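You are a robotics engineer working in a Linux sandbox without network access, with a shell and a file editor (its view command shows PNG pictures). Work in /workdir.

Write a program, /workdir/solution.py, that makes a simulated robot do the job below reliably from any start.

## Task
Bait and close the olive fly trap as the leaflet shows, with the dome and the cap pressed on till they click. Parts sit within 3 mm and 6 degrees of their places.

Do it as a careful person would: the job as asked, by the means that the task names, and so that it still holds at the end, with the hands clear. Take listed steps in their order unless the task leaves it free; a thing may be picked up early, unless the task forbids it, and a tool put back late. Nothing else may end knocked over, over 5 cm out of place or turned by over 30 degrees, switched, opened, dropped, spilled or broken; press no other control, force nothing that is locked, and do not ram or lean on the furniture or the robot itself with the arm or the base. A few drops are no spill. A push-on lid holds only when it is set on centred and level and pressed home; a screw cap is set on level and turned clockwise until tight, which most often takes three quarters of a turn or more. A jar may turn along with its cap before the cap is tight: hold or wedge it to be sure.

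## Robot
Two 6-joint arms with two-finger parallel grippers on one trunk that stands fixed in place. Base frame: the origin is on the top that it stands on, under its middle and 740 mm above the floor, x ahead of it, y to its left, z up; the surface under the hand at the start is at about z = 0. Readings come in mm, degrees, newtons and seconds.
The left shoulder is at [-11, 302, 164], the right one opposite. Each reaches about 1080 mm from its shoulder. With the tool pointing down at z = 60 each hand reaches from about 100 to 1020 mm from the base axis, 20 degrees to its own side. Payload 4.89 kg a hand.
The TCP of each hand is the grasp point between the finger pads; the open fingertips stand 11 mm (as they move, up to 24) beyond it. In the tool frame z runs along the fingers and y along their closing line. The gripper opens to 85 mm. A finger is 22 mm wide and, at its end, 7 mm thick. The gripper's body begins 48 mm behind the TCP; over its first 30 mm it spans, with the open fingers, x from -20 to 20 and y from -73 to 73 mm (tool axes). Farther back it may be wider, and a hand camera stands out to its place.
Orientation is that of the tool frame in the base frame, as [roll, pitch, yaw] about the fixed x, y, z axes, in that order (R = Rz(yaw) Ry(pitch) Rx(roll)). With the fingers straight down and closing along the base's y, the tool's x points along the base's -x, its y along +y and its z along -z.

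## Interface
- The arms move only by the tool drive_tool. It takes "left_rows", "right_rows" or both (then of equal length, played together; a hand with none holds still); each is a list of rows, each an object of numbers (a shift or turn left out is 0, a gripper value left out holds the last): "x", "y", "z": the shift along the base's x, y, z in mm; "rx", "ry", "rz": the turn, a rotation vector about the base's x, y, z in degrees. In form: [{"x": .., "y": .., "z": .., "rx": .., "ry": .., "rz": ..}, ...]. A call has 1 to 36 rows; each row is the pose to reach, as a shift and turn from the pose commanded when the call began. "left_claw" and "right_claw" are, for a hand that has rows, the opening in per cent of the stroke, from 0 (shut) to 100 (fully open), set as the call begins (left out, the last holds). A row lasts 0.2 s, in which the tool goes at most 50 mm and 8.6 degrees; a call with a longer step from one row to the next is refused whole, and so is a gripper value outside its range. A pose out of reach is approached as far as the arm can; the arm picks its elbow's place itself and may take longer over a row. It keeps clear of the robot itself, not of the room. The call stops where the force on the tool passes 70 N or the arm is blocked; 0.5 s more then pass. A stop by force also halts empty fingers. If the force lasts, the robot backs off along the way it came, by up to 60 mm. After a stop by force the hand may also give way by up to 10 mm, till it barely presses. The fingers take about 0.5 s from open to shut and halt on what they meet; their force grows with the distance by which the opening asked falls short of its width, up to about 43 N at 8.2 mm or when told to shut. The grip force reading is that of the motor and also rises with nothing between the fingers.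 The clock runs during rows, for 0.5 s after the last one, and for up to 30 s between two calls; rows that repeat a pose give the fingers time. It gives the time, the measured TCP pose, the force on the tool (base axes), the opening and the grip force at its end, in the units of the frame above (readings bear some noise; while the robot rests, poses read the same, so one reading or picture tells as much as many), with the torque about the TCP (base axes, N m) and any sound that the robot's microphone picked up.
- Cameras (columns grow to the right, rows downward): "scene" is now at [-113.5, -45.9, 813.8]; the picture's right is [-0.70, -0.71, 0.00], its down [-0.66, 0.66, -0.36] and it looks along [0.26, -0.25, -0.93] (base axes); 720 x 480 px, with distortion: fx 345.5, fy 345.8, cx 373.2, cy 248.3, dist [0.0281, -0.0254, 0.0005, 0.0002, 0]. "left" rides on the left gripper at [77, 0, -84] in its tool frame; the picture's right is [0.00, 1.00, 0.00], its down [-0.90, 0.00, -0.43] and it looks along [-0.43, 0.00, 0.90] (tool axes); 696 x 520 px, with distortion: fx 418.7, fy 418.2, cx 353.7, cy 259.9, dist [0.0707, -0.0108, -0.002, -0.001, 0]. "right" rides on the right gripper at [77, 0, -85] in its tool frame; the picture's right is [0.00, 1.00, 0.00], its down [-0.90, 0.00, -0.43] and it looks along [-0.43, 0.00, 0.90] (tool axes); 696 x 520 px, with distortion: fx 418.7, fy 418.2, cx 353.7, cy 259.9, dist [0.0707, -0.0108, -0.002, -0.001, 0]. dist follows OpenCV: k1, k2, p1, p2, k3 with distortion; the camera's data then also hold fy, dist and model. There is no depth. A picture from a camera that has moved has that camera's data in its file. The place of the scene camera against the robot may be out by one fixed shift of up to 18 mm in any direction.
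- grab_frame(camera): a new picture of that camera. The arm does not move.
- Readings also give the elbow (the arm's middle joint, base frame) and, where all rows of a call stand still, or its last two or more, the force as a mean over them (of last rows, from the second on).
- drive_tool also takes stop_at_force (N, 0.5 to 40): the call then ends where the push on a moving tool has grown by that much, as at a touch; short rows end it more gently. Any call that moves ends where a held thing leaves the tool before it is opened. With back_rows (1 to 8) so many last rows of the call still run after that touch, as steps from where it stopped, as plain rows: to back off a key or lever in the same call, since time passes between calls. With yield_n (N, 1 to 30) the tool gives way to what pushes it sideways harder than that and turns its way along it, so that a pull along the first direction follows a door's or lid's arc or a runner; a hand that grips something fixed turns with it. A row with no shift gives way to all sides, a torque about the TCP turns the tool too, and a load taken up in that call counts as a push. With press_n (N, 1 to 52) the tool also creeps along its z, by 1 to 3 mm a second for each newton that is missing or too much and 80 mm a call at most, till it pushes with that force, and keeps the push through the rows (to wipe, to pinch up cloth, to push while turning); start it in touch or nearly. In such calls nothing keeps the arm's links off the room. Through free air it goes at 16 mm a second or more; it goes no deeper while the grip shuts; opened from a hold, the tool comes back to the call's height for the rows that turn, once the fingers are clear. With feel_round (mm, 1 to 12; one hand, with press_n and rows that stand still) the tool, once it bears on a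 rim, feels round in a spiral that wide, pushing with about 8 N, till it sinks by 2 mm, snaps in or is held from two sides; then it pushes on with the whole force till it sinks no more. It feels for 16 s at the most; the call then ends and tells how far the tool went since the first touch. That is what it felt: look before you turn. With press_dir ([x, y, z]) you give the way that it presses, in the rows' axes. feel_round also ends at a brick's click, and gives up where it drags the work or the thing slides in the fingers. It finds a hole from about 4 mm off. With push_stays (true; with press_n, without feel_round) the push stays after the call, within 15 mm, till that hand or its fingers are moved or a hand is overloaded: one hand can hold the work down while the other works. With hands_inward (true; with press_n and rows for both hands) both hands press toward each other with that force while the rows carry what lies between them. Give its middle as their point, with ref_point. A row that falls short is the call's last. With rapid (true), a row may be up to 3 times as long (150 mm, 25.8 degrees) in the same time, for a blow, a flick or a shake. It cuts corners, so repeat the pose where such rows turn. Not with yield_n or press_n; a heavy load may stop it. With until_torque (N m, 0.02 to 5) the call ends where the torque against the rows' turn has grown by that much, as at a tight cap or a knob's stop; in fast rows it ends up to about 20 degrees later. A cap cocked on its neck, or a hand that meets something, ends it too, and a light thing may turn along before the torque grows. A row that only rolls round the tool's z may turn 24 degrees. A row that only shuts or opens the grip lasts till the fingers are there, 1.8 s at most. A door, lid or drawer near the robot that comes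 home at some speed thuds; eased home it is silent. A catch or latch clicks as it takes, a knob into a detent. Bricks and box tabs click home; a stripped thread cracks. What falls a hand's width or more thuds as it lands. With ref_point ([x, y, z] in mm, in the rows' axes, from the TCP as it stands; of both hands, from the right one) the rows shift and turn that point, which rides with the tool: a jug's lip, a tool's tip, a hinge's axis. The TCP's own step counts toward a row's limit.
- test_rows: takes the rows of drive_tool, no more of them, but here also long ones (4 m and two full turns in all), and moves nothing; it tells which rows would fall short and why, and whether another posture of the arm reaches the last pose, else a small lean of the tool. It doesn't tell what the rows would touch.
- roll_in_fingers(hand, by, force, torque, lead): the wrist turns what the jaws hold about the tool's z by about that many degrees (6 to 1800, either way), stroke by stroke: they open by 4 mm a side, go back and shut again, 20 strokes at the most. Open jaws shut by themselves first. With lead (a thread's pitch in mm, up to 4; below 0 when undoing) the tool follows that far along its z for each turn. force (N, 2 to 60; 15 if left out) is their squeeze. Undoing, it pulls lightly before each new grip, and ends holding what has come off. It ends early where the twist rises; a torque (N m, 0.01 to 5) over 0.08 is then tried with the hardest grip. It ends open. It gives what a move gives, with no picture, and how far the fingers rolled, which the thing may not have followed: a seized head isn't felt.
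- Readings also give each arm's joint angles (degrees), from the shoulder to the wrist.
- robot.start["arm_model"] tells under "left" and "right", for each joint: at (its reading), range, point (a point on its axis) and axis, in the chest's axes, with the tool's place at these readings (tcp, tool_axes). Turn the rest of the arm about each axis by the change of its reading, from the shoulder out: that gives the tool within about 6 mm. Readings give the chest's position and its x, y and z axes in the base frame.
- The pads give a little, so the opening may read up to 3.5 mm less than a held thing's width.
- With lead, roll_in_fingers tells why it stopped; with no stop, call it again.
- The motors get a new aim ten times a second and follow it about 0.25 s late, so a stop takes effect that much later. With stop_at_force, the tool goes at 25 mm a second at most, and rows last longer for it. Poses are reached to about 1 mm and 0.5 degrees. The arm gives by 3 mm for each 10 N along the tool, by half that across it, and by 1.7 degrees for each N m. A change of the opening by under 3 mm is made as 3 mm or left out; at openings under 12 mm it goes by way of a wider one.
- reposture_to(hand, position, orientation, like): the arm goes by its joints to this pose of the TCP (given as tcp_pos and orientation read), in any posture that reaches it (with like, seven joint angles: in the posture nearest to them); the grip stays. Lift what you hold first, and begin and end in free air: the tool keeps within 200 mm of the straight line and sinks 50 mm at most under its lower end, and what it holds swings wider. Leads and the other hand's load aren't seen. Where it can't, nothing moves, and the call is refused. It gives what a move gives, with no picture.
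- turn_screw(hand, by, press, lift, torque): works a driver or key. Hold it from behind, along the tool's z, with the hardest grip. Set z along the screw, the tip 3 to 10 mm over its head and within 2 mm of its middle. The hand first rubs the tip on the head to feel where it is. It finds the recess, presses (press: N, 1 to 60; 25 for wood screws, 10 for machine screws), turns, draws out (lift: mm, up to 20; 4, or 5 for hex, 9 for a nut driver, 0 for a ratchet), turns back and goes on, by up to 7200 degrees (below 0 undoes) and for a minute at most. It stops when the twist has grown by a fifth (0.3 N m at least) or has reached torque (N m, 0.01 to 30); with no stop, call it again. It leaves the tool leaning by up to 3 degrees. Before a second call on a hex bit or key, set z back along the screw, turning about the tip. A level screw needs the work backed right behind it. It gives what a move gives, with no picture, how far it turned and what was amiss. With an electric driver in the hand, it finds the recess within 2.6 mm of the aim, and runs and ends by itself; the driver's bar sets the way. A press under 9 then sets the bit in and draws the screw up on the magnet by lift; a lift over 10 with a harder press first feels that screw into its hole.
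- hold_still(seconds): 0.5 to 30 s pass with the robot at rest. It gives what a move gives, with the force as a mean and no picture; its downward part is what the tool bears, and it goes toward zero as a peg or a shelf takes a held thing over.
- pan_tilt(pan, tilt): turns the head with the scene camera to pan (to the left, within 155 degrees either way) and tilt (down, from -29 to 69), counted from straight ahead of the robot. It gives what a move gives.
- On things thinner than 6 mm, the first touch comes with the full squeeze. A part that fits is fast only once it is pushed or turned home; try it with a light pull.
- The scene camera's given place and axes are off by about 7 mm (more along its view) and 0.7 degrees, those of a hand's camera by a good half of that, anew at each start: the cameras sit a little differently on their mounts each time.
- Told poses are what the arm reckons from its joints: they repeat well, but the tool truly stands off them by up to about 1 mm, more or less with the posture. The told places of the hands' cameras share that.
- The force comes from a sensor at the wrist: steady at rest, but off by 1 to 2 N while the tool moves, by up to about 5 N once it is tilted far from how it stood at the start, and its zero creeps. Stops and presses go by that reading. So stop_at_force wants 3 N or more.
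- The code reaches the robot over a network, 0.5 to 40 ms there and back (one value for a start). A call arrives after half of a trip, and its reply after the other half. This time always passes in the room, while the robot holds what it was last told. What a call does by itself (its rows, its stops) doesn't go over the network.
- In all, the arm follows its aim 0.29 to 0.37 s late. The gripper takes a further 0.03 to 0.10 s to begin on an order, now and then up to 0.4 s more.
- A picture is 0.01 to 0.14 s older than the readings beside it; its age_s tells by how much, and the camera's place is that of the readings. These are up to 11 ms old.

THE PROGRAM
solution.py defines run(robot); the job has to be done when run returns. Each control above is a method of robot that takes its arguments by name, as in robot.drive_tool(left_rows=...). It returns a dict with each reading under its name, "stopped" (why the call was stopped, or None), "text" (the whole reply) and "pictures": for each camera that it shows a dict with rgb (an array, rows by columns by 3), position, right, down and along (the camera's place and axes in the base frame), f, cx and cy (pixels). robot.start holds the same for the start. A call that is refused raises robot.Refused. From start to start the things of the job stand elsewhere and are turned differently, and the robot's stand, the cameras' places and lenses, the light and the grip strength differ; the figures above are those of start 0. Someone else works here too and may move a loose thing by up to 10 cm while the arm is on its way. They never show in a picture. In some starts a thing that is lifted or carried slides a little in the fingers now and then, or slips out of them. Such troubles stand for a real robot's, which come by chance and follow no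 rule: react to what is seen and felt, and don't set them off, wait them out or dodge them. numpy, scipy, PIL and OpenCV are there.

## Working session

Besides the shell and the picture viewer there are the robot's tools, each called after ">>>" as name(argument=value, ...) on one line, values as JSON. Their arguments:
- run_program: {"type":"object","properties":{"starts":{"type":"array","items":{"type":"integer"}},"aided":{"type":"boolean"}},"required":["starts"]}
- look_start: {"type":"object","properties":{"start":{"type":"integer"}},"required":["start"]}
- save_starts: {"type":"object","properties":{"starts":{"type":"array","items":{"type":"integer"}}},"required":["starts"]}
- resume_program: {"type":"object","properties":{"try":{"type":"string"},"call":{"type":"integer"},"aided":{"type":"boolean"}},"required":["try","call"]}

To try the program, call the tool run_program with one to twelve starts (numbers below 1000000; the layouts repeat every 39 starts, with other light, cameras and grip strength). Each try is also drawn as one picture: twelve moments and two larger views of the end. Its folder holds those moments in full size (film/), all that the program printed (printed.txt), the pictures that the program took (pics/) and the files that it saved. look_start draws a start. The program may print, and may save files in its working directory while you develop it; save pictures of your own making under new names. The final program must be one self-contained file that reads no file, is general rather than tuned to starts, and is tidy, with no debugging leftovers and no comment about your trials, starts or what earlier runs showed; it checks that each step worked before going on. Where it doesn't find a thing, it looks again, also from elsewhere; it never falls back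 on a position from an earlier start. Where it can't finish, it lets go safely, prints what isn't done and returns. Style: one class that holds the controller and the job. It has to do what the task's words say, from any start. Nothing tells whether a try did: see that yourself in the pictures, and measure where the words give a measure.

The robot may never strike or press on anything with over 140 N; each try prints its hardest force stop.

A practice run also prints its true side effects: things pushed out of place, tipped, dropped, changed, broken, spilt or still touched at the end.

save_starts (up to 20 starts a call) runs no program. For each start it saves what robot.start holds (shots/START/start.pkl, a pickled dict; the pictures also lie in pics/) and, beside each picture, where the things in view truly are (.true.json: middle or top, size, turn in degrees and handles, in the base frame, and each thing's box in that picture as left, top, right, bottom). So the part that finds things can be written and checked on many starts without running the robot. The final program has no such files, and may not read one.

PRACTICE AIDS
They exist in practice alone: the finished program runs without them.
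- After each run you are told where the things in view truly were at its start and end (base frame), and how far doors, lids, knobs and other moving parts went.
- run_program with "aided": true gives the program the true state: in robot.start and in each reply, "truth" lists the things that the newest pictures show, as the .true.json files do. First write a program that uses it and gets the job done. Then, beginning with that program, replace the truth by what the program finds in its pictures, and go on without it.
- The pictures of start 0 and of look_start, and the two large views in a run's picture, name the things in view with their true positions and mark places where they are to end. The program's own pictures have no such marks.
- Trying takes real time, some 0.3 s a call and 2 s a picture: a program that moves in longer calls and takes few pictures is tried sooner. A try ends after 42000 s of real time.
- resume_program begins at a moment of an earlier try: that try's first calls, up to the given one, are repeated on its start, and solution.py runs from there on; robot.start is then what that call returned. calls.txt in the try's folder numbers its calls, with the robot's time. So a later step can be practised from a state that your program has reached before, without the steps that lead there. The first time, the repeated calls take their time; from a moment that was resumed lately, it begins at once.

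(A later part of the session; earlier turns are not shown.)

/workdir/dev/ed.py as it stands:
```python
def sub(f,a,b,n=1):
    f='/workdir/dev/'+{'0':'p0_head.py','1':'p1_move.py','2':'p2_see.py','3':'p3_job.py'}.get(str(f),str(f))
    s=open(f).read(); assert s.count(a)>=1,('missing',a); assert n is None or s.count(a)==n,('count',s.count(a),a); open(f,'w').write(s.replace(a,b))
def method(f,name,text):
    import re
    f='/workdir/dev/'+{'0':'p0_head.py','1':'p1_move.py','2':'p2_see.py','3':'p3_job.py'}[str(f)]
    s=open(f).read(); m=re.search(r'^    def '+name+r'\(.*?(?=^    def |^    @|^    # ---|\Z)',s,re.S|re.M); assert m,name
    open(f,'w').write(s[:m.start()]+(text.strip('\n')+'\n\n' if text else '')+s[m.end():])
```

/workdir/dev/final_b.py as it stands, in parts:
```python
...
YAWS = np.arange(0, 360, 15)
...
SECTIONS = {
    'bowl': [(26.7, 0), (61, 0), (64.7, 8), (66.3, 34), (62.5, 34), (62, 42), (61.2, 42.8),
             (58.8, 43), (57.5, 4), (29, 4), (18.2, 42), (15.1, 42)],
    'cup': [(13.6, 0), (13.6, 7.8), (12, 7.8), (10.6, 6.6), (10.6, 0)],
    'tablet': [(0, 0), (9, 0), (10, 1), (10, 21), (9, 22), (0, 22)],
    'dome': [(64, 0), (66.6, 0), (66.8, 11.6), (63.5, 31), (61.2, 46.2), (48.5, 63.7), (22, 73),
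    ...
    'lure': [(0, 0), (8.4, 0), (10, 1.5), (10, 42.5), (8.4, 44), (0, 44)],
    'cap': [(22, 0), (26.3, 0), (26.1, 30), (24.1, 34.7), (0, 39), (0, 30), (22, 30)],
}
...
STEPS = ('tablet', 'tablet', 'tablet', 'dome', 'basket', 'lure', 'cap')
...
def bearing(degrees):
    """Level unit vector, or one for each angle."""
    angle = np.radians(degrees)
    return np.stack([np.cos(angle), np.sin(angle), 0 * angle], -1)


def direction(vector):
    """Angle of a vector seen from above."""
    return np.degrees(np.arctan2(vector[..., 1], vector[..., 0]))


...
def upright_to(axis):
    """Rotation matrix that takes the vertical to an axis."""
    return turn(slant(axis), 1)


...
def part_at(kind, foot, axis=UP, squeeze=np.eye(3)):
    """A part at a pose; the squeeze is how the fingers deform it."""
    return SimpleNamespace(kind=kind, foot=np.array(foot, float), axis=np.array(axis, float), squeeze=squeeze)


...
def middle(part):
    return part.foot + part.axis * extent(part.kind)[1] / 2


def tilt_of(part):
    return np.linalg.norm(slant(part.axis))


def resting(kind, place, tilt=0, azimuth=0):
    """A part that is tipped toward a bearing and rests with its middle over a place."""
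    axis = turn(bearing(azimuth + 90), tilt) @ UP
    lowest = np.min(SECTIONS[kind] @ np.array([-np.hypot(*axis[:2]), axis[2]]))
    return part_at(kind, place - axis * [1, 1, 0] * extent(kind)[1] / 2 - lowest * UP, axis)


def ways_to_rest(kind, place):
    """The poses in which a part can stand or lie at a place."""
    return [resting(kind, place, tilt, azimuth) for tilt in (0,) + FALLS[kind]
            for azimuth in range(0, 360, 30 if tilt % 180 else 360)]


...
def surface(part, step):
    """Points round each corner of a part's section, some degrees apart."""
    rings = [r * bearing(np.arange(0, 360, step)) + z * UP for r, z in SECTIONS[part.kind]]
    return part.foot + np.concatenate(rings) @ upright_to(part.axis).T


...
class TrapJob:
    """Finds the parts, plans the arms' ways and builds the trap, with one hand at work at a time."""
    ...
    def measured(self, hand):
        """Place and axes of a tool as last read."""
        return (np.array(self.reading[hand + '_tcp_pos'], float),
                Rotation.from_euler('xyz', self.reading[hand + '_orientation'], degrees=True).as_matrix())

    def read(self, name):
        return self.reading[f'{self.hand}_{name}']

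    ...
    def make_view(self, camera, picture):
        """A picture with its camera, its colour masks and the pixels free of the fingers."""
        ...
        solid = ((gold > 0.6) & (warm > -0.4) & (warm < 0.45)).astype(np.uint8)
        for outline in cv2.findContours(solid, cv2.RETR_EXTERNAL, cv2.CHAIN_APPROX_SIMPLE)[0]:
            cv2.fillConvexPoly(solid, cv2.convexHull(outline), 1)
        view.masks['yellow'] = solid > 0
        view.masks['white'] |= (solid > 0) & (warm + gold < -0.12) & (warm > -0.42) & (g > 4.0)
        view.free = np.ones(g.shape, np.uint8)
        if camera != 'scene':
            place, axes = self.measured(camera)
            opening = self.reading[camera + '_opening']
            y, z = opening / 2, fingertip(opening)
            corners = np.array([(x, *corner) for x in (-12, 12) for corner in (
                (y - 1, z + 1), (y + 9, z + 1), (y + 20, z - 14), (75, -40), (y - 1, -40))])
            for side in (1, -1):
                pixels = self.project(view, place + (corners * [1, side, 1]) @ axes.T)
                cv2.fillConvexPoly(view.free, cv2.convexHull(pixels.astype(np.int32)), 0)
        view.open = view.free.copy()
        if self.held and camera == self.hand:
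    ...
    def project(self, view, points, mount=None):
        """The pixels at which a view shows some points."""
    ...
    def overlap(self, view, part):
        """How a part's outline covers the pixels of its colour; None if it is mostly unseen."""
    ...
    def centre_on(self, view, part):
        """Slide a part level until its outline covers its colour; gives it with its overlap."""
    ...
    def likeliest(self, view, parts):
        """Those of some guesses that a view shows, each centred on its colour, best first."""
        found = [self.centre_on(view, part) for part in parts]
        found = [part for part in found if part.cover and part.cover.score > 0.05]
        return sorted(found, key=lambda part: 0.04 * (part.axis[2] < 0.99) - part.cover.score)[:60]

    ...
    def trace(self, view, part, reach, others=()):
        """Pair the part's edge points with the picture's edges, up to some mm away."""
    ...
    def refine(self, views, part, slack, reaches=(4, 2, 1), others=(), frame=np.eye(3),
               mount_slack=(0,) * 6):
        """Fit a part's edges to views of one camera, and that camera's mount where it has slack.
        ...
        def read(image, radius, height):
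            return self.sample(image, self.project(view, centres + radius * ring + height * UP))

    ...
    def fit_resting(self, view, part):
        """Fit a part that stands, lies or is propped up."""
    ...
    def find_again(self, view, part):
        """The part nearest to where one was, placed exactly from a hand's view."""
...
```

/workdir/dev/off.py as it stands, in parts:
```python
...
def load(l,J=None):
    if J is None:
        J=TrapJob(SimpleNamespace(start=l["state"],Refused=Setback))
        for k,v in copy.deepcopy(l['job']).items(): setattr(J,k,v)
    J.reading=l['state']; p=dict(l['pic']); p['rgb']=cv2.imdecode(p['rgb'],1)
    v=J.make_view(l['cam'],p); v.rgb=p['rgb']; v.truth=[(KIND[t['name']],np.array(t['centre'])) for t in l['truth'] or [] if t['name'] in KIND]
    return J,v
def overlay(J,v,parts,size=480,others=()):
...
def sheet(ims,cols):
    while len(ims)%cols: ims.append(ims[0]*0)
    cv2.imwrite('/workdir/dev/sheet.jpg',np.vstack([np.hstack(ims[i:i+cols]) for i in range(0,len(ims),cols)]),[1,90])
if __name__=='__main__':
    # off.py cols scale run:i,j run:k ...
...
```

View /tmp/m422.png

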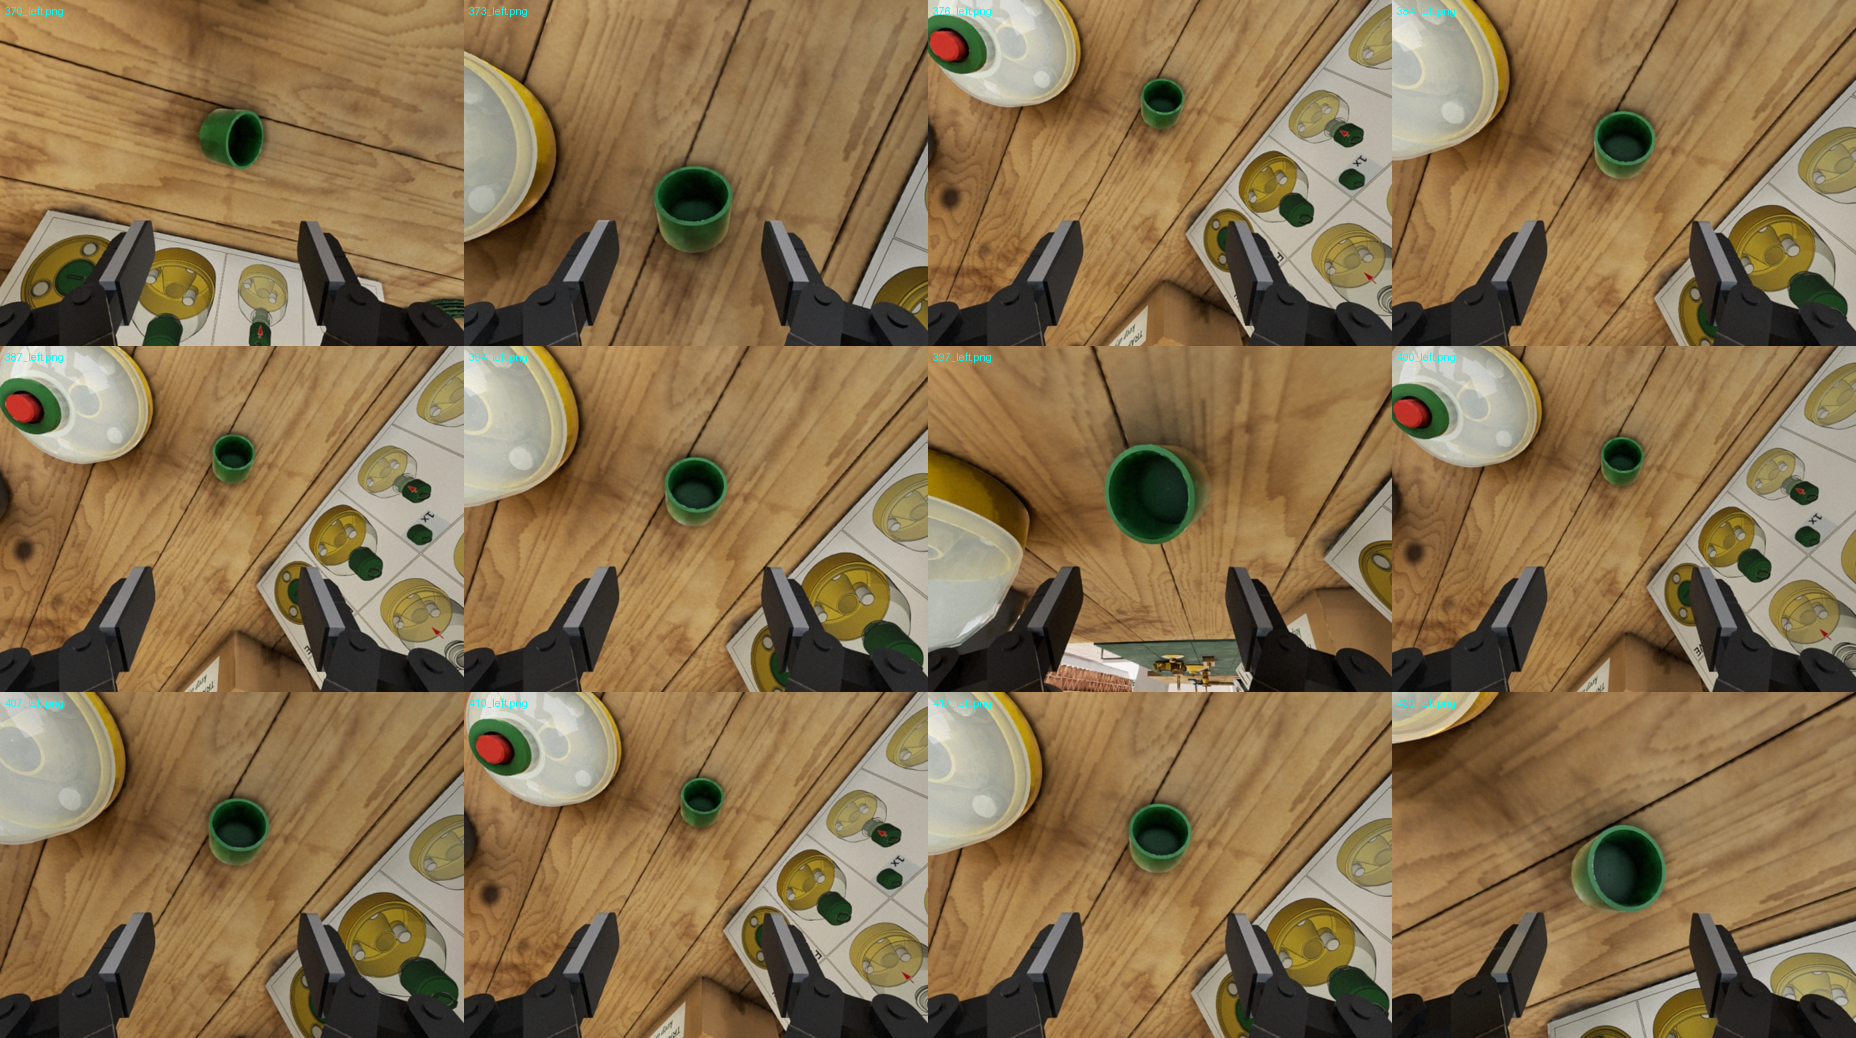

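```bash
cd /workdir; cat runs/041_start422/pics/373_left.json; ls runs/041_start422/pics | sed -n 1,6p; grep -n "def resting" -A8 dev/p0_head.py; sed -n 245,320p dev/p1_move.py
```

```text
{"position": [366.5, -154.4, 221.3], "right": [0.9289, 0.3703, 0.0033], "down": [0.3697, -0.9279, 0.0497], "along": [0.0215, -0.0449, -0.9988], "f": 418.7, "cx": 353.7, "cy": 259.9, "fy": 418.2, "dist": [0.0707, -0.0108, -0.002, -0.001, 0], "model": "radial", "age_s": 0.032}000_left.json
000_left.png
000_right.json
000_right.png
000_scene.json
000_scene.png
165:def resting(kind, place, tilt=0, azimuth=0):
166-    """A part that is tipped toward a bearing and rests with its middle over a place."""
167-    axis = turn(bearing(azimuth + 90), tilt) @ UP
168-    lowest = np.min(SECTIONS[kind] @ np.array([-np.hypot(*axis[:2]), axis[2]]))
169-    return part_at(kind, place - axis * [1, 1, 0] * extent(kind)[1] / 2 - lowest * UP, axis)
170-
171-
172-def ways_to_rest(kind, place):
173-    """The poses in which a part can stand or lie at a place."""
    def follow(self, poses, opening=None):
        """Go along poses and settle at the last; where the arm is held up, back off and keep away from there."""
        way = np.r_[[self.aims[self.hand]], poses]
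        if not self.drive(np.r_[poses, [poses[-1]] * 2], opening):
            here = self.aims[self.hand]
            before = way[max(np.linalg.norm(self.unwound(way) - self.unwound(here), axis=1).argmin() - 2, 0)]
            self.bumps.append(here[:3])
            self.drive(self.line(here, before, 15))
            raise Setback('the arm was held up on its way')

    def move(self, goal, step=40):
        self.follow(self.line(self.aims[self.hand], goal, step))

    def rise(self, height):
        self.move(self.aims[self.hand] + RAISED * height, 20)

    def set_fingers(self, opening):
        self.drive(np.array([self.aims[self.hand]] * 4), opening, loaded=True)

    def go(self, goal, opening=None, depth=0):
        """Go to a pose if there is a clear way and the hand can sink some more there; tells whether it did."""
        for way in islice(self.routes(goal, opening), 3):
            if self.in_reach(np.r_[way, self.line(goal, goal - RAISED * depth)]):
                self.follow(way, opening)
                return True
        return False

    def travel(self, goals, opening=None, depth=0):
        """Go to the first of some goals that can be got to, if need be after moving the idle arm."""
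        for goal in goals[:8]:
            if self.go(goal, opening, depth):
                return goal
        for goal in goals[:4]:
            for way in islice(self.routes(goal, opening, alone=True), 1):
                self.make_room(np.r_[[goal], way[:len(way) // 2:-3]])
                if self.go(goal, opening, depth):
                    return goal
        self.bumps = []
        raise NoWay('there is no clear way for the arm')

    def rests(self, hand):
        """The poses at which a hand may wait."""
        return np.array([[*(SHOULDERS[hand] + reach * bearing(angle))[:2], height, 0, 0, angle - 17 * OFFSET_SIDE[hand]]
                         for angle, reach, height in RESTS[hand]])

    @contextmanager
    def other_hand(self):
        """Let the idle hand be the working one for a while."""
        self.hand, held, self.held = OTHER[self.hand], self.held, None
        try:
            yield
        finally:
            self.hand, self.held = OTHER[self.hand], held

    def make_room(self, poses):
        """Rest the idle arm clear of the poses that the work needs; the working arm stands back for that if need be."""
        idle = OTHER[self.hand]
        work = self.whole_arm(self.hand, np.concatenate([poses + RAISED * h for h in (0, 80, 160)])).reshape(-1, 4)
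        rests = self.rests(idle)
        far = np.linalg.norm(rests[:, :3] - self.aims[idle][:3], axis=1)
        gaps = np.minimum(self.between(self.whole_arm(idle, rests), work), 70)
        for i in np.argsort(0.01 * far - gaps):
            with self.other_hand():
                if far[i] < 5 or self.go(rests[i]):
                    return
                hindered = any(len(way) for way in self.routes(rests[i], alone=True))
            if hindered and any(map(self.go, self.rests(self.hand))):
                with self.other_hand():
                    if self.go(rests[i]):
                        return
```

```bash
cd /workdir; cat > dev/t16.py <<'E'
import json,glob,sys
exec(open('/workdir/dev/off.py').read().split("if __name__")[0])
from PIL import Image
def mk(J,f):
    p=json.load(open(f.replace('.png','.json'))); p['rgb']=np.array(Image.open(f).convert('RGB'))
    cam=f.split('_')[-1][:-4]
    A=np.column_stack([p[k] for k in ('right','down','along')])
    C=np.array([[0,1,0],[-.9,0,-.43],[-.43,0,.9]]).T; u,_,w=np.linalg.svd(C); C=u@w
    T=A@C.T; tcp=np.array(p['position'])-T@[77,0,-84]
    J.reading=dict(J.reading); 
    if cam!='scene':
        J.reading[cam+'_tcp_pos']=tcp; J.reading[cam+'_orientation']=Rotation.from_matrix(T).as_euler('xyz',degrees=True); J.reading[cam+'_opening']=68
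    v=J.make_view(cam,p); v.rgb=p['rgb']; return v
st={h+k:x for h in ('left','right') for k,x in (('_tcp_pos',[500,0,300]),('_orientation',[180,0,180]),('_opening',85))}
J=TrapJob(SimpleNamespace(start=st,Refused=Setback))
D='/workdir/runs/041_start422/pics/'
if __name__=='__main__':
    vs=[mk(J,D+f'{n}_left.png') for n in (370,373,384,397,420)]
    place=np.array([385.,-165,0])
    for v in vs:
        g=J.likeliest(v,[resting('cap',place,t,a) for t in (0,90,110,120,132,145,160) for a in range(0,360,30)])
        fits=[J.fit_resting(v,x) for x in g]
        fits.sort(key=lambda f:-f.support)
        print([(round(tilt_of(f)),round(direction(f.axis)),middle(f).round().tolist(),round(f.support,2)) for f in fits[:4]])
    f=fits[0]
    for _ in range(2): f=J.refine(vs,f,(10,10,10,15,15),(6,4,2,1),mount_slack=(4,4,4,.4,.4,.4))
    print(tilt_of(f),direction(f.axis),middle(f),f.support,surface(f,15)[:,2].min(),J.mounts['left'])
    sheet([overlay(J,v,[f],360) for v in vs],5)
E
python3 dev/t16.py
```

```text
[(132, -67, [385.0, -189.0, 28.0], np.float64(0.8)), (0, 0, [387.0, -184.0, 20.0], np.float64(0.66)), (0, 0, [387.0, -184.0, 20.0], np.float64(0.66)), (0, 0, [387.0, -184.0, 20.0], np.float64(0.66))]
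[(119, -65, [375.0, -186.0, 28.0], np.float64(0.53)), (0, 0, [374.0, -185.0, 20.0], np.float64(0.53)), (0, 0, [374.0, -185.0, 20.0], np.float64(0.53)), (0, 0, [374.0, -185.0, 20.0], np.float64(0.53))]
[(0, 0, [378.0, -191.0, 20.0], np.float64(0.65)), (0, 0, [378.0, -191.0, 20.0], np.float64(0.65)), (0, 0, [378.0, -191.0, 20.0], np.float64(0.65)), (0, 0, [378.0, -191.0, 20.0], np.float64(0.65))]
[(120, -93, [367.0, -199.0, 29.0], np.float64(0.57)), (133, -112, [367.0, -190.0, 28.0], np.float64(0.54)), (143, -111, [366.0, -194.0, 26.0], np.float64(0.53)), (140, -102, [366.0, -193.0, 26.0], np.float64(0.51))]
[(159, -30, [383.0, -185.0, 23.0], np.float64(0.63)), (0, 0, [388.0, -188.0, 20.0], np.float64(0.62)), (0, 0, [388.0, -188.0, 20.0], np.float64(0.62)), (0, 0, [388.0, -188.0, 20.0], np.float64(0.62))]
142.38283472874812 -64.59605954095763 [ 379.5  -186.35   28.48] 0.45322793148880103 1.7751921775427917 [ 1.43 -0.89 -0.95  0.21  0.69 -0.27]
```

View /workdir/dev/sheet.jpg

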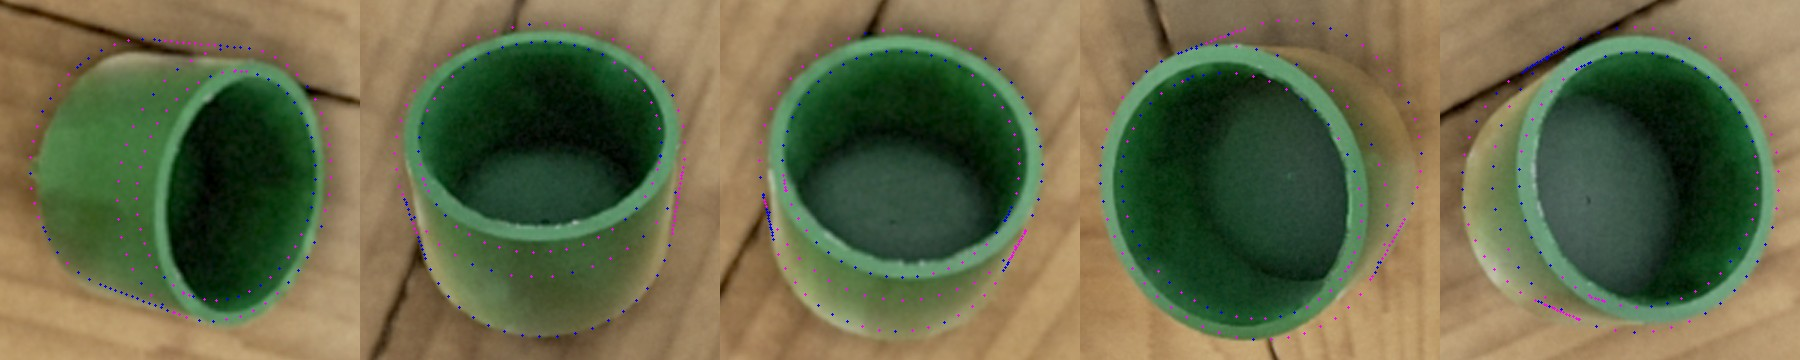

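```bash
cd /workdir; cat > dev/t17.py <<'E'
exec(open('/workdir/dev/t16.py').read().split("if __name__")[0])
vs=[mk(J,D+f'{n}_left.png') for n in (370,373,384,397,420)]
f=resting('cap',np.array([380.,-187,0]),132,-67)
f=J.fit_resting(vs[0],f)
for _ in range(3): f=J.refine(vs,f,(10,10,10,15,15),(6,4,2,1),mount_slack=(4,4,4,.4,.4,.4))
print(tilt_of(f),direction(f.axis),middle(f),f.support,surface(f,15)[:,2].min(),J.mounts['left'])
ims=[overlay(J,v,[f],360) for v in vs]
for v in vs:
    rgb=v.rgb; v.rgb=np.dstack([v.masks['green']*255]*3).astype(np.uint8)//2+rgb//2; ims.append(overlay(J,v,[f],360)); v.rgb=rgb
    c=J.overlap(v,f); print('cover',c.score,c.bare,c.ground, 'sup from truth',J.fit_resting(v,f).support)
    g=J.likeliest(v,ways_to_rest('cap',middle(f)*[1,1,0]))
    fits=sorted([J.fit_resting(v,x) for x in g],key=lambda f:-f.support)
    print([(round(tilt_of(f)),round(direction(f.axis)),middle(f).round().tolist(),float(round(f.support,2)),int(f.borne_out)) for f in fits[:4]])
sheet(ims,5)
E
python3 dev/t17.py
```

```text
Traceback (most recent call last):
  File "/workdir/dev/t17.py", line 1, in <module>
    exec(open('/workdir/dev/t16.py').read().split("if __name__")[0])
    ~~~~^^^^^^^^^^^^^^^^^^^^^^^^^^^^^^^^^^^^^^^^^^^^^^^^^^^^^^^^^^^^
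  File "<string>", line 2
    exec(open('/workdir/dev/off.py').read().split("
                                                  ^
SyntaxError: unterminated string literal (detected at line 2)
```

View /workdir/dev/sheet.jpg

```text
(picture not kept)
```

```bash
cd /workdir; sed -n '1,/^D=/p' dev/t16.py > dev/lib16.py; sed -i '1s/.*/exec(open("\/workdir\/dev\/lib16.py").read())/' dev/t17.py; python3 dev/t17.py
```

```text
131.4788113864425 -67.13791495595784 [ 379.6  -185.78   29.6 ] 0.6469038208168643 1.6190764158788653 [ 3.84 -3.97 -6.97 -0.29  0.15 -0.11]
cover 0.847238403968047 0.009637890678782872 0.9692818596928185 sup from truth 0.7908496732026143
[(132, -67, [380.0, -186.0, 28.0], 0.79, 121), (0, 0, [382.0, -180.0, 20.0], 0.71, 58), (89, -161, [375.0, -184.0, 26.0], 0.67, 55), (132, -84, [380.0, -186.0, 28.0], 0.61, 94)]
cover 0.7549718203342036 0.014049454078355813 0.9688116370808678 sup from truth 0.5935483870967742
[(0, 0, [377.0, -179.0, 20.0], 0.65, 51), (90, 120, [374.0, -177.0, 26.0], 0.6, 51), (133, -43, [378.0, -182.0, 28.0], 0.49, 76), (132, -67, [378.0, -183.0, 28.0], 0.48, 74)]
cover 0.8076868503004815 0.008601296810903799 0.9525667351129363 sup from truth 0.6013071895424836
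[(0, 0, [380.0, -185.0, 20.0], 0.68, 56), (91, 88, [378.0, -176.0, 26.0], 0.6, 49), (90, 67, [379.0, -175.0, 26.0], 0.56, 51), (90, 147, [374.0, -177.0, 26.0], 0.55, 45)]
cover 0.8288677159551509 0.06122019266199926 0.9880058597326496 sup from truth 0.5838926174496645
[(133, -95, [372.0, -188.0, 28.0], 0.54, 68), (134, -112, [372.0, -184.0, 28.0], 0.5, 63), (91, 22, [376.0, -191.0, 26.0], 0.44, 36), (90, 113, [370.0, -188.0, 26.0], 0.4, 33)]
cover 0.8003219531826413 0.020658662552820443 0.9729262086513994 sup from truth 0.5629139072847682
[(91, 175, [376.0, -180.0, 26.0], 0.51, 42), (135, -20, [384.0, -180.0, 28.0], 0.51, 77), (90, 141, [379.0, -176.0, 26.0], 0.5, 41), (91, -88, [380.0, -180.0, 26.0], 0.49, 74)]
```

View /workdir/dev/sheet.jpg

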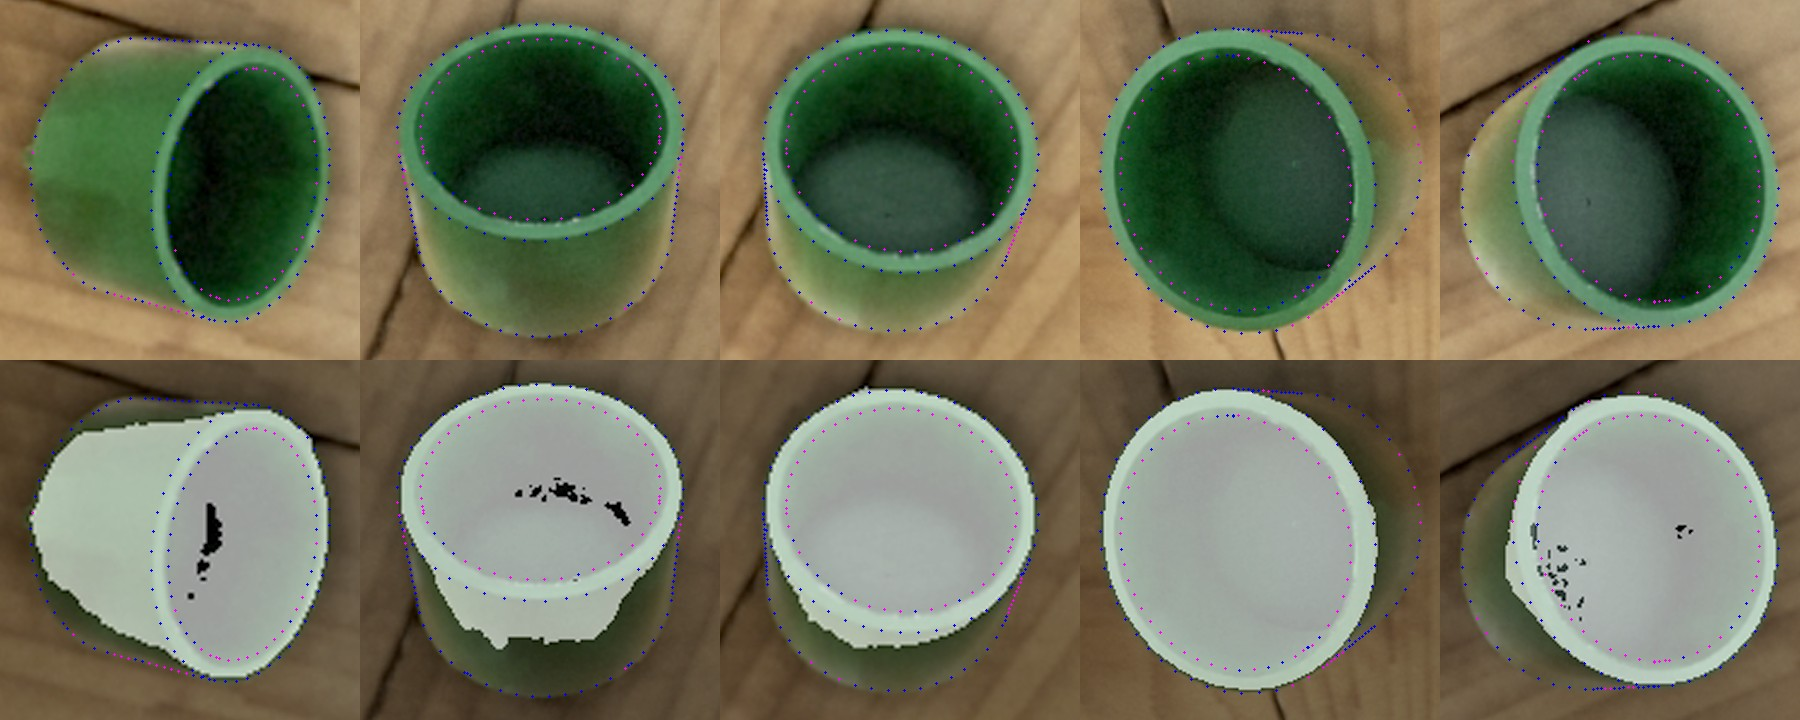

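```bash
cd /workdir; cat > dev/t18.py <<'E'
exec(open("/workdir/dev/lib16.py").read())
vs=[mk(J,D+f'{n}_left.png') for n in (370,373,384,397,420)]
f0=resting('cap',np.array([380.,-186,0]),132,-67)
for ro in (26.0,26.3,26.6):
  for ri in (22,22.5,22.8,23.1,23.4):
    SECTIONS['cap']=[(ri, 0), (ro, 0), (26.1, 30), (24.1, 34.7), (0, 39), (0, 30), (ri, 30)]
    J.mounts['left']=np.array([ 3.84,-3.97,-6.97,-0.29,0.15,-0.11])
    f=f0
    for _ in range(2): f=J.refine(vs,f,(10,10,10,15,15),(2,1,1),mount_slack=(4,4,4,.4,.4,.4))
    res={}
    for v in vs:
        t=J.trace(v,f,1); uv=J.project(v,f.foot+t.local@upright_to(f.axis).T)
        m=((uv-t.pixels)*t.normals).sum(1)
        for l,x in zip(t.local,m): 
            k=(round(np.hypot(*l[:2]),1),round(l[2])); 
            if k[1] in(0,35): res.setdefault(k,[]).append(abs(x))
    print(ro,ri,round(tilt_of(f),1),middle(f),round(f.support,2),round(surface(f,15)[:,2].min(),1),J.mounts['left'],{(float(k[0]),k[1]):round(float(np.median(x)),2) for k,x in res.items()})
E
python3 dev/t18.py; ls runs/*/log.pkl | wc -l
```

```text
26.0 22 131.9 [ 379.58 -185.68   30.01] 0.71 2.1 [ 3.91 -3.45 -6.08 -0.2   0.13  0.  ] {(22.0, 0): 1.44, (26.0, 0): 0.29, (24.1, 35): 0.28}
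26.0 22.5 131.6 [ 379.64 -185.5    30.05] 0.89 2.1 [ 3.97 -3.87 -5.9  -0.29  0.16  0.05] {(22.5, 0): 0.57, (26.0, 0): 0.27, (24.1, 35): 0.32}
26.0 22.8 131.3 [ 379.71 -185.5    29.88] 0.95 1.9 [ 3.96 -4.28 -6.27 -0.38  0.18 -0.02] {(22.8, 0): 0.31, (26.0, 0): 0.23, (24.1, 35): 0.35}
26.0 23.1 131.1 [ 379.74 -185.54   29.65] 0.94 1.7 [ 3.88 -4.62 -6.72 -0.46  0.2  -0.09] {(23.1, 0): 0.25, (26.0, 0): 0.22, (24.1, 35): 0.47}
26.0 23.4 130.9 [ 379.73 -185.66   29.43] 0.9 1.4 [ 3.82 -4.75 -7.01 -0.48  0.2  -0.12] {(23.4, 0): 0.51, (26.0, 0): 0.29, (24.1, 35): 0.48}
26.3 22 131.5 [ 379.57 -185.89   29.21] 0.66 1.2 [ 3.71 -4.19 -7.12 -0.31  0.17 -0.09] {(22.0, 0): 1.63, (26.3, 0): 0.41, (24.1, 35): 0.33}
26.3 22.5 131.3 [ 379.61 -185.56   29.7 ] 0.81 1.7 [ 4.12 -4.3  -6.6  -0.36  0.12  0.08] {(22.5, 0): 0.86, (26.3, 0): 0.51, (24.1, 35): 0.38}
26.3 22.8 131.0 [ 379.68 -185.53   29.63] 0.89 1.6 [ 4.09 -4.67 -6.95 -0.46  0.14  0.02] {(22.8, 0): 0.46, (26.3, 0): 0.35, (24.1, 35): 0.57}
26.3 23.1 130.9 [ 379.73 -185.54   29.43] 0.91 1.4 [ 4.02 -5.09 -7.44 -0.55  0.17 -0.06] {(23.1, 0): 0.26, (26.3, 0): 0.26, (24.1, 35): 0.64}
26.3 23.4 130.6 [ 379.74 -185.62   29.23] 0.88 1.2 [ 3.97 -5.36 -7.95 -0.61  0.18 -0.11] {(23.4, 0): 0.32, (26.3, 0): 0.24, (24.1, 35): 0.65}
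26.6 22 130.9 [ 379.55 -186.16   28.54] 0.61 0.5 [ 3.74 -4.87 -7.72 -0.43  0.14 -0.12] {(22.0, 0): 1.58, (26.6, 0): 0.55, (24.1, 35): 0.25}
26.6 22.5 130.7 [ 379.63 -185.74   29.25] 0.67 1.2 [ 4.32 -4.27 -7.2  -0.33  0.06  0.03] {(22.5, 0): 1.15, (26.6, 0): 0.61, (24.1, 35): 0.4}
26.6 22.8 130.7 [ 379.63 -185.6    29.37] 0.8 1.3 [ 4.26 -4.96 -7.54 -0.5   0.09  0.08] {(22.8, 0): 0.65, (26.6, 0): 0.63, (24.1, 35): 0.57}
26.6 23.1 130.5 [ 379.68 -185.57   29.23] 0.85 1.2 [ 4.17 -5.44 -8.12 -0.62  0.13 -0.01] {(23.1, 0): 0.36, (26.6, 0): 0.42, (24.1, 35): 0.67}
26.6 23.4 130.5 [ 379.72 -185.56   29.  ] 0.85 1.0 [ 4.1  -5.95 -8.85 -0.74  0.16 -0.12] {(23.4, 0): 0.29, (26.6, 0): 0.31, (24.1, 35): 0.5}
137
```

```bash
cd /workdir; python3 - <<'E'
import sys; sys.path.insert(0,'dev')
from ed import *
sub(0,"'cap': [(22, 0), (26.3, 0), (26.1, 30), (24.1, 34.7), (0, 39), (0, 30), (22, 30)]","'cap': [(23.1, 0), (26.3, 0), (26.1, 30), (24.1, 34.7), (0, 39), (0, 30), (23.1, 30)]")
E
cat > dev/t19.py <<'E'
exec(open("/workdir/dev/lib16.py").read())
from multiprocessing import Pool
fs=[f for f in sorted(glob.glob(D+'*.png')) if 'scene' not in f and int(f.split('/')[-1][:3])>=345]
def one(f):
    cv2.setNumThreads(1)
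    J=TrapJob(SimpleNamespace(start=st,Refused=Setback))
    J.mounts['left']=np.array([ 4.,-4.6,-6.7,-0.46,0.2,-0.09])
    J.leaflet=SimpleNamespace(foot=np.array([560.,-150,0]),yaw=0,score=1)
    J.bowl=part_at('bowl',[203,-209,0]); J.bowl.doubt=1; J.done=list(STEPS[:6]); J.upset={'cap'}
    p=resting('cap',np.array([384.,-182,0])); p.doubt=10; J.loose=[p]
    v=mk(J,f); t=time.process_time()
    sup=[]; bf=globals()['best_fit']
    try:
        q=J.find_again(v,p); s=J.fit_resting(v,q).support
        return f"{f.split('/')[-1]} tilt {tilt_of(q):.0f} az {direction(q.axis):.0f} {middle(q).round()} sup {s:.2f} t {time.process_time()-t:.1f}"
    except Setback as e: return f"{f.split('/')[-1]} {e}"
with Pool(4) as P:
    for r in P.imap(one,fs): print(r)
E
nproc; time python3 dev/t19.py
```

```text
2
350_left.png tilt 131 az -68 [ 380. -186.   28.] sup 0.92 t 2.5
353_left.png tilt 132 az -69 [ 380. -185.   28.] sup 0.92 t 2.6
360_left.png tilt 132 az -68 [ 380. -185.   28.] sup 0.98 t 0.5
363_left.png tilt 132 az -68 [ 380. -185.   28.] sup 0.90 t 3.1
370_left.png tilt 131 az -68 [ 380. -185.   28.] sup 0.91 t 0.3
373_left.png tilt 131 az -67 [ 380. -186.   28.] sup 0.91 t 7.6
376_left.png tilt 131 az -68 [ 380. -186.   28.] sup 0.93 t 2.7
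384_left.png tilt 132 az -68 [ 380. -186.   28.] sup 0.91 t 2.8
387_left.png tilt 131 az -67 [ 380. -186.   28.] sup 0.93 t 2.7
394_left.png tilt 131 az -68 [ 380. -186.   28.] sup 0.93 t 2.8
397_left.png tilt 36 az 64 [ 373. -187.   31.] sup 0.73 t 8.4
400_left.png tilt 131 az -68 [ 380. -186.   28.] sup 0.94 t 2.6
407_left.png tilt 131 az -68 [ 380. -186.   28.] sup 0.92 t 2.7
410_left.png tilt 131 az -68 [ 380. -186.   28.] sup 0.92 t 2.8
417_left.png tilt 131 az -68 [ 380. -186.   28.] sup 0.93 t 2.8
420_left.png tilt 131 az -68 [ 380. -186.   28.] sup 0.95 t 2.6
429_left.png tilt 130 az -69 [ 383. -183.   28.] sup 0.97 t 2.6
436_left.png tilt 130 az -69 [ 383. -183.   28.] sup 0.97 t 2.4
439_left.png tilt 130 az -69 [ 383. -183.   28.] sup 0.94 t 2.4
446_left.png tilt 130 az -69 [ 383. -183.   28.] sup 0.97 t 2.2
449_left.png tilt 130 az -68 [ 384. -183.   28.] sup 0.96 t 2.5
452_left.png tilt 130 az -68 [ 384. -182.   28.] sup 0.92 t 0.3
461_left.png tilt 130 az -63 [ 387. -170.   28.] sup 0.90 t 3.0
468_left.png tilt 130 az -62 [ 387. -169.   28.] sup 0.93 t 0.3
471_left.png tilt 129 az -62 [ 387. -170.   28.] sup 1.00 t 2.8
474_left.png tilt 130 az -62 [ 387. -170.   28.] sup 0.94 t 2.4
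481_left.png tilt 130 az -62 [ 387. -170.   28.] sup 0.97 t 2.7
484_left.png tilt 131 az -54 [ 386. -171.   28.] sup 0.94 t 9.1
487_left.png the cap does not look as it should
490_left.png tilt 130 az -62 [ 386. -170.   28.] sup 0.95 t 2.5
498_left.png tilt 130 az -61 [ 387. -170.   28.] sup 0.96 t 2.6
501_left.png tilt 130 az -62 [ 387. -170.   28.] sup 0.94 t 2.6
508_left.png tilt 130 az -62 [ 387. -170.   28.] sup 0.96 t 2.6
511_left.png tilt 89 az -180 [ 379. -164.   26.] sup 0.50 t 8.0
514_left.png tilt 0 az 0 [ 384. -165.   20.] sup 0.68 t 8.1
517_left.png tilt 130 az -62 [ 386. -170.   28.] sup 0.92 t 2.4
524_left.png tilt 130 az -63 [ 386. -169.   28.] sup 0.88 t 2.7
535_right.png tilt 130 az -61 [ 384. -172.   28.] sup 0.89 t 0.3
538_right.png tilt 130 az -62 [ 388. -172.   28.] sup 0.96 t 2.4
545_right.png tilt 130 az -62 [ 388. -173.   28.] sup 0.89 t 2.4
548_right.png tilt 130 az -62 [ 388. -173.   28.] sup 0.94 t 2.5
555_right.png tilt 131 az -61 [ 386. -173.   28.] sup 0.88 t 2.8
558_right.png tilt 130 az -62 [ 388. -172.   28.] sup 0.96 t 2.4
565_right.png tilt 131 az -62 [ 388. -173.   28.] sup 0.91 t 2.5
568_right.png tilt 130 az -62 [ 388. -173.   28.] sup 0.95 t 2.6
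575_right.png tilt 130 az -62 [ 388. -173.   28.] sup 0.95 t 2.4
578_right.png tilt 130 az -62 [ 389. -173.   29.] sup 0.91 t 2.7
586_right.png tilt 130 az -62 [ 389. -171.   28.] sup 0.98 t 2.6
593_right.png tilt 130 az -62 [ 390. -171.   28.] sup 0.91 t 2.4
596_right.png tilt 130 az -62 [ 389. -170.   28.] sup 0.97 t 2.6
603_right.png tilt 130 az -62 [ 390. -171.   28.] sup 0.97 t 2.4
606_right.png tilt 130 az -61 [ 391. -170.   28.] sup 0.90 t 2.5
609_right.png tilt 130 az -62 [ 391. -169.   28.] sup 0.91 t 2.5
612_right.png tilt 131 az -63 [ 390. -169.   28.] sup 0.89 t 2.8
619_right.png tilt 130 az -62 [ 390. -169.   28.] sup 0.90 t 0.3
622_right.png tilt 130 az -62 [ 389. -172.   29.] sup 1.00 t 2.8
625_right.png tilt 130 az -62 [ 389. -171.   28.] sup 0.99 t 2.5
632_right.png tilt 131 az -62 [ 389. -171.   28.] sup 0.92 t 2.7
635_right.png tilt 130 az -62 [ 388. -171.   28.] sup 0.88 t 0.3
638_right.png tilt 130 az -62 [ 389. -171.   28.] sup 0.96 t 2.7
645_right.png tilt 131 az -62 [ 389. -171.   28.] sup 0.91 t 2.7
648_right.png tilt 135 az -60 [ 389. -171.   28.] sup 0.87 t 0.5
651_right.png tilt 130 az -62 [ 389. -171.   28.] sup 0.99 t 2.6
real	1m33.239s
user	3m2.191s
sys	0m1.098s
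```

```bash
cd /workdir; cat > dev/t20.py <<'E'
exec(open("/workdir/dev/lib16.py").read())
J.mounts['left']=np.array([ 4.,-4.6,-6.7,-0.46,0.2,-0.09])
ims=[]
def show(fits): return [(round(tilt_of(f)),round(direction(f.axis)),middle(f)[:2].round().tolist(),float(round(f.support,2)),int(f.borne_out)) for f in fits[:4]]
for n,pl,az in ((373,(380,-186),-68),(397,(380,-186),-68),(484,(387,-170),-62),(487,(387,-170),-62),(511,(387,-170),-62),(514,(387,-170),-62)):
    v=mk(J,D+f'{n}_left.png'); place=np.array([*pl,0.])
    t=J.fit_resting(v,resting('cap',place,131,az)); ims.append(overlay(J,v,[t],300))
    print(n,'truth',show([t]),'centred',middle(J.centre_on(v,resting('cap',place,131,az))))
    g=J.likeliest(v,ways_to_rest('cap',place))
    fits=sorted([J.fit_resting(v,x) for x in g],key=lambda f:-f.borne_out); print('  1',show(fits))
    f2=sorted([J.fit_resting(v,x) for x in fits[:6]],key=lambda f:-f.borne_out); print('  2',show(f2))
    f3=sorted([J.fit_resting(v,part_at('cap',x.foot+4*w,x.axis)) for x in fits[:3] for w in bearing(YAWS[::4])],key=lambda f:-f.borne_out); print('  3',show(f3))
    f4=sorted([J.fit_resting(v,x) for x in ways_to_rest('cap',place+[2,1,0])],key=lambda f:-f.borne_out); print('  4',show(f4))
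sheet(ims,6)
E
python3 dev/t20.py
```

```text
373 truth [(131, -67, [380.0, -186.0], 0.91, 139)] centred [ 377.56 -181.04   28.16]
  1 [(131, -67, [380.0, -186.0], 0.68, 104), (131, -76, [378.0, -185.0], 0.52, 80), (133, 119, [375.0, -179.0], 0.48, 74), (88, -60, [375.0, -179.0], 0.46, 71)]
  2 [(131, -67, [380.0, -186.0], 0.91, 139), (131, -68, [380.0, -186.0], 0.9, 138), (132, 31, [379.0, -181.0], 0.48, 74), (134, 122, [377.0, -182.0], 0.48, 73)]
  3 [(131, -68, [380.0, -186.0], 0.92, 140), (131, -67, [380.0, -186.0], 0.91, 139), (131, -67, [380.0, -186.0], 0.91, 139), (131, -67, [380.0, -186.0], 0.91, 139)]
  4 [(131, -67, [380.0, -186.0], 0.9, 138), (132, -81, [380.0, -186.0], 0.56, 85), (91, -91, [381.0, -184.0], 0.52, 79), (131, -152, [378.0, -185.0], 0.49, 75)]
397 truth [(131, -67, [380.0, -187.0], 0.89, 131)] centred [ 376.   -188.5    28.16]
  1 [(133, -59, [379.0, -188.0], 0.57, 85), (135, -127, [371.0, -187.0], 0.44, 65), (92, -118, [370.0, -196.0], 0.4, 61), (91, -91, [372.0, -195.0], 0.38, 57)]
  2 [(131, -67, [380.0, -187.0], 0.86, 127), (136, -112, [373.0, -186.0], 0.56, 80), (132, -115, [372.0, -186.0], 0.49, 70), (92, -91, [372.0, -195.0], 0.4, 60)]
  3 [(131, -67, [380.0, -187.0], 0.86, 127), (131, -67, [380.0, -187.0], 0.86, 126), (131, -67, [380.0, -187.0], 0.79, 116), (131, -62, [380.0, -187.0], 0.66, 98)]
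  4 [(131, -67, [380.0, -187.0], 0.88, 130), (131, -7, [380.0, -186.0], 0.45, 68), (132, -85, [381.0, -186.0], 0.47, 67), (133, -42, [380.0, -187.0], 0.44, 67)]
484 truth [(130, -61, [387.0, -170.0], 0.93, 139)] centred [ 382.01 -172.36   28.16]
  1 [(131, -54, [386.0, -171.0], 0.55, 83), (133, -73, [385.0, -171.0], 0.5, 73), (132, 178, [378.0, -172.0], 0.44, 67), (91, -92, [377.0, -182.0], 0.44, 67)]
  2 [(130, -60, [387.0, -170.0], 0.93, 139), (133, -110, [379.0, -169.0], 0.56, 79), (131, -65, [386.0, -170.0], 0.49, 72), (132, 178, [378.0, -172.0], 0.42, 64)]
  3 [(130, -60, [387.0, -170.0], 0.94, 140), (130, -60, [387.0, -170.0], 0.93, 138), (130, -60, [387.0, -170.0], 0.91, 136), (130, -61, [386.0, -170.0], 0.91, 135)]
  4 [(130, -61, [387.0, -170.0], 0.91, 136), (131, -46, [386.0, -171.0], 0.5, 77), (131, -8, [387.0, -169.0], 0.48, 73), (91, -35, [387.0, -172.0], 0.4, 61)]
487 truth [(130, -61, [387.0, -170.0], 0.89, 134)] centred [ 379.48 -173.7    28.16]
  1 [(132, -56, [384.0, -172.0], 0.54, 82), (133, -75, [385.0, -171.0], 0.44, 67), (132, -33, [380.0, -174.0], 0.42, 63), (91, -149, [374.0, -177.0], 0.4, 60)]
  2 [(130, -61, [387.0, -170.0], 0.88, 134), (131, -66, [387.0, -170.0], 0.62, 93), (132, -36, [382.0, -172.0], 0.48, 73), (88, -177, [379.0, -174.0], 0.42, 63)]
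  3 [(130, -61, [387.0, -170.0], 0.89, 135), (130, -61, [387.0, -170.0], 0.89, 135), (130, -61, [387.0, -170.0], 0.89, 135), (130, -61, [386.0, -170.0], 0.89, 135)]
  4 [(130, -61, [387.0, -170.0], 0.89, 135), (130, -151, [386.0, -168.0], 0.45, 66), (131, -42, [387.0, -170.0], 0.41, 62), (91, -35, [386.0, -171.0], 0.4, 61)]
511 truth [(129, -62, [387.0, -170.0], 0.94, 144)] centred [ 384.82 -165.09   28.16]
  1 [(130, -62, [387.0, -170.0], 0.8, 123), (134, 13, [386.0, -164.0], 0.58, 88), (132, -79, [383.0, -168.0], 0.5, 77), (133, 91, [383.0, -162.0], 0.48, 73)]
  2 [(129, -62, [387.0, -170.0], 0.96, 147), (131, -75, [384.0, -169.0], 0.56, 86), (135, 15, [385.0, -164.0], 0.48, 73), (92, 3, [385.0, -164.0], 0.48, 72)]
  3 [(129, -62, [387.0, -170.0], 0.96, 147), (129, -62, [387.0, -170.0], 0.95, 145), (129, -62, [387.0, -170.0], 0.85, 130), (130, -63, [386.0, -170.0], 0.77, 116)]
  4 [(129, -62, [387.0, -170.0], 0.93, 142), (132, 3, [389.0, -166.0], 0.56, 85), (133, -37, [388.0, -169.0], 0.54, 81), (91, 32, [387.0, -168.0], 0.51, 77)]
514 truth [(129, -62, [386.0, -169.0], 0.93, 143)] centred [ 383.75 -164.72   28.16]
  1 [(132, -46, [385.0, -167.0], 0.54, 81), (131, -76, [383.0, -168.0], 0.51, 78), (133, 94, [384.0, -162.0], 0.5, 77), (89, -61, [382.0, -163.0], 0.48, 73)]
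  2 [(129, -62, [386.0, -169.0], 0.92, 140), (130, -62, [386.0, -169.0], 0.81, 124), (129, -53, [386.0, -170.0], 0.58, 89), (134, 91, [385.0, -164.0], 0.5, 77)]
  3 [(129, -62, [386.0, -169.0], 0.91, 139), (130, -64, [386.0, -170.0], 0.73, 110), (128, -65, [386.0, -169.0], 0.69, 106), (134, -59, [386.0, -167.0], 0.61, 93)]
  4 [(129, -62, [386.0, -169.0], 0.92, 140), (91, -1, [389.0, -167.0], 0.55, 83), (91, -63, [387.0, -169.0], 0.49, 74), (90, -31, [388.0, -169.0], 0.49, 74)]
```

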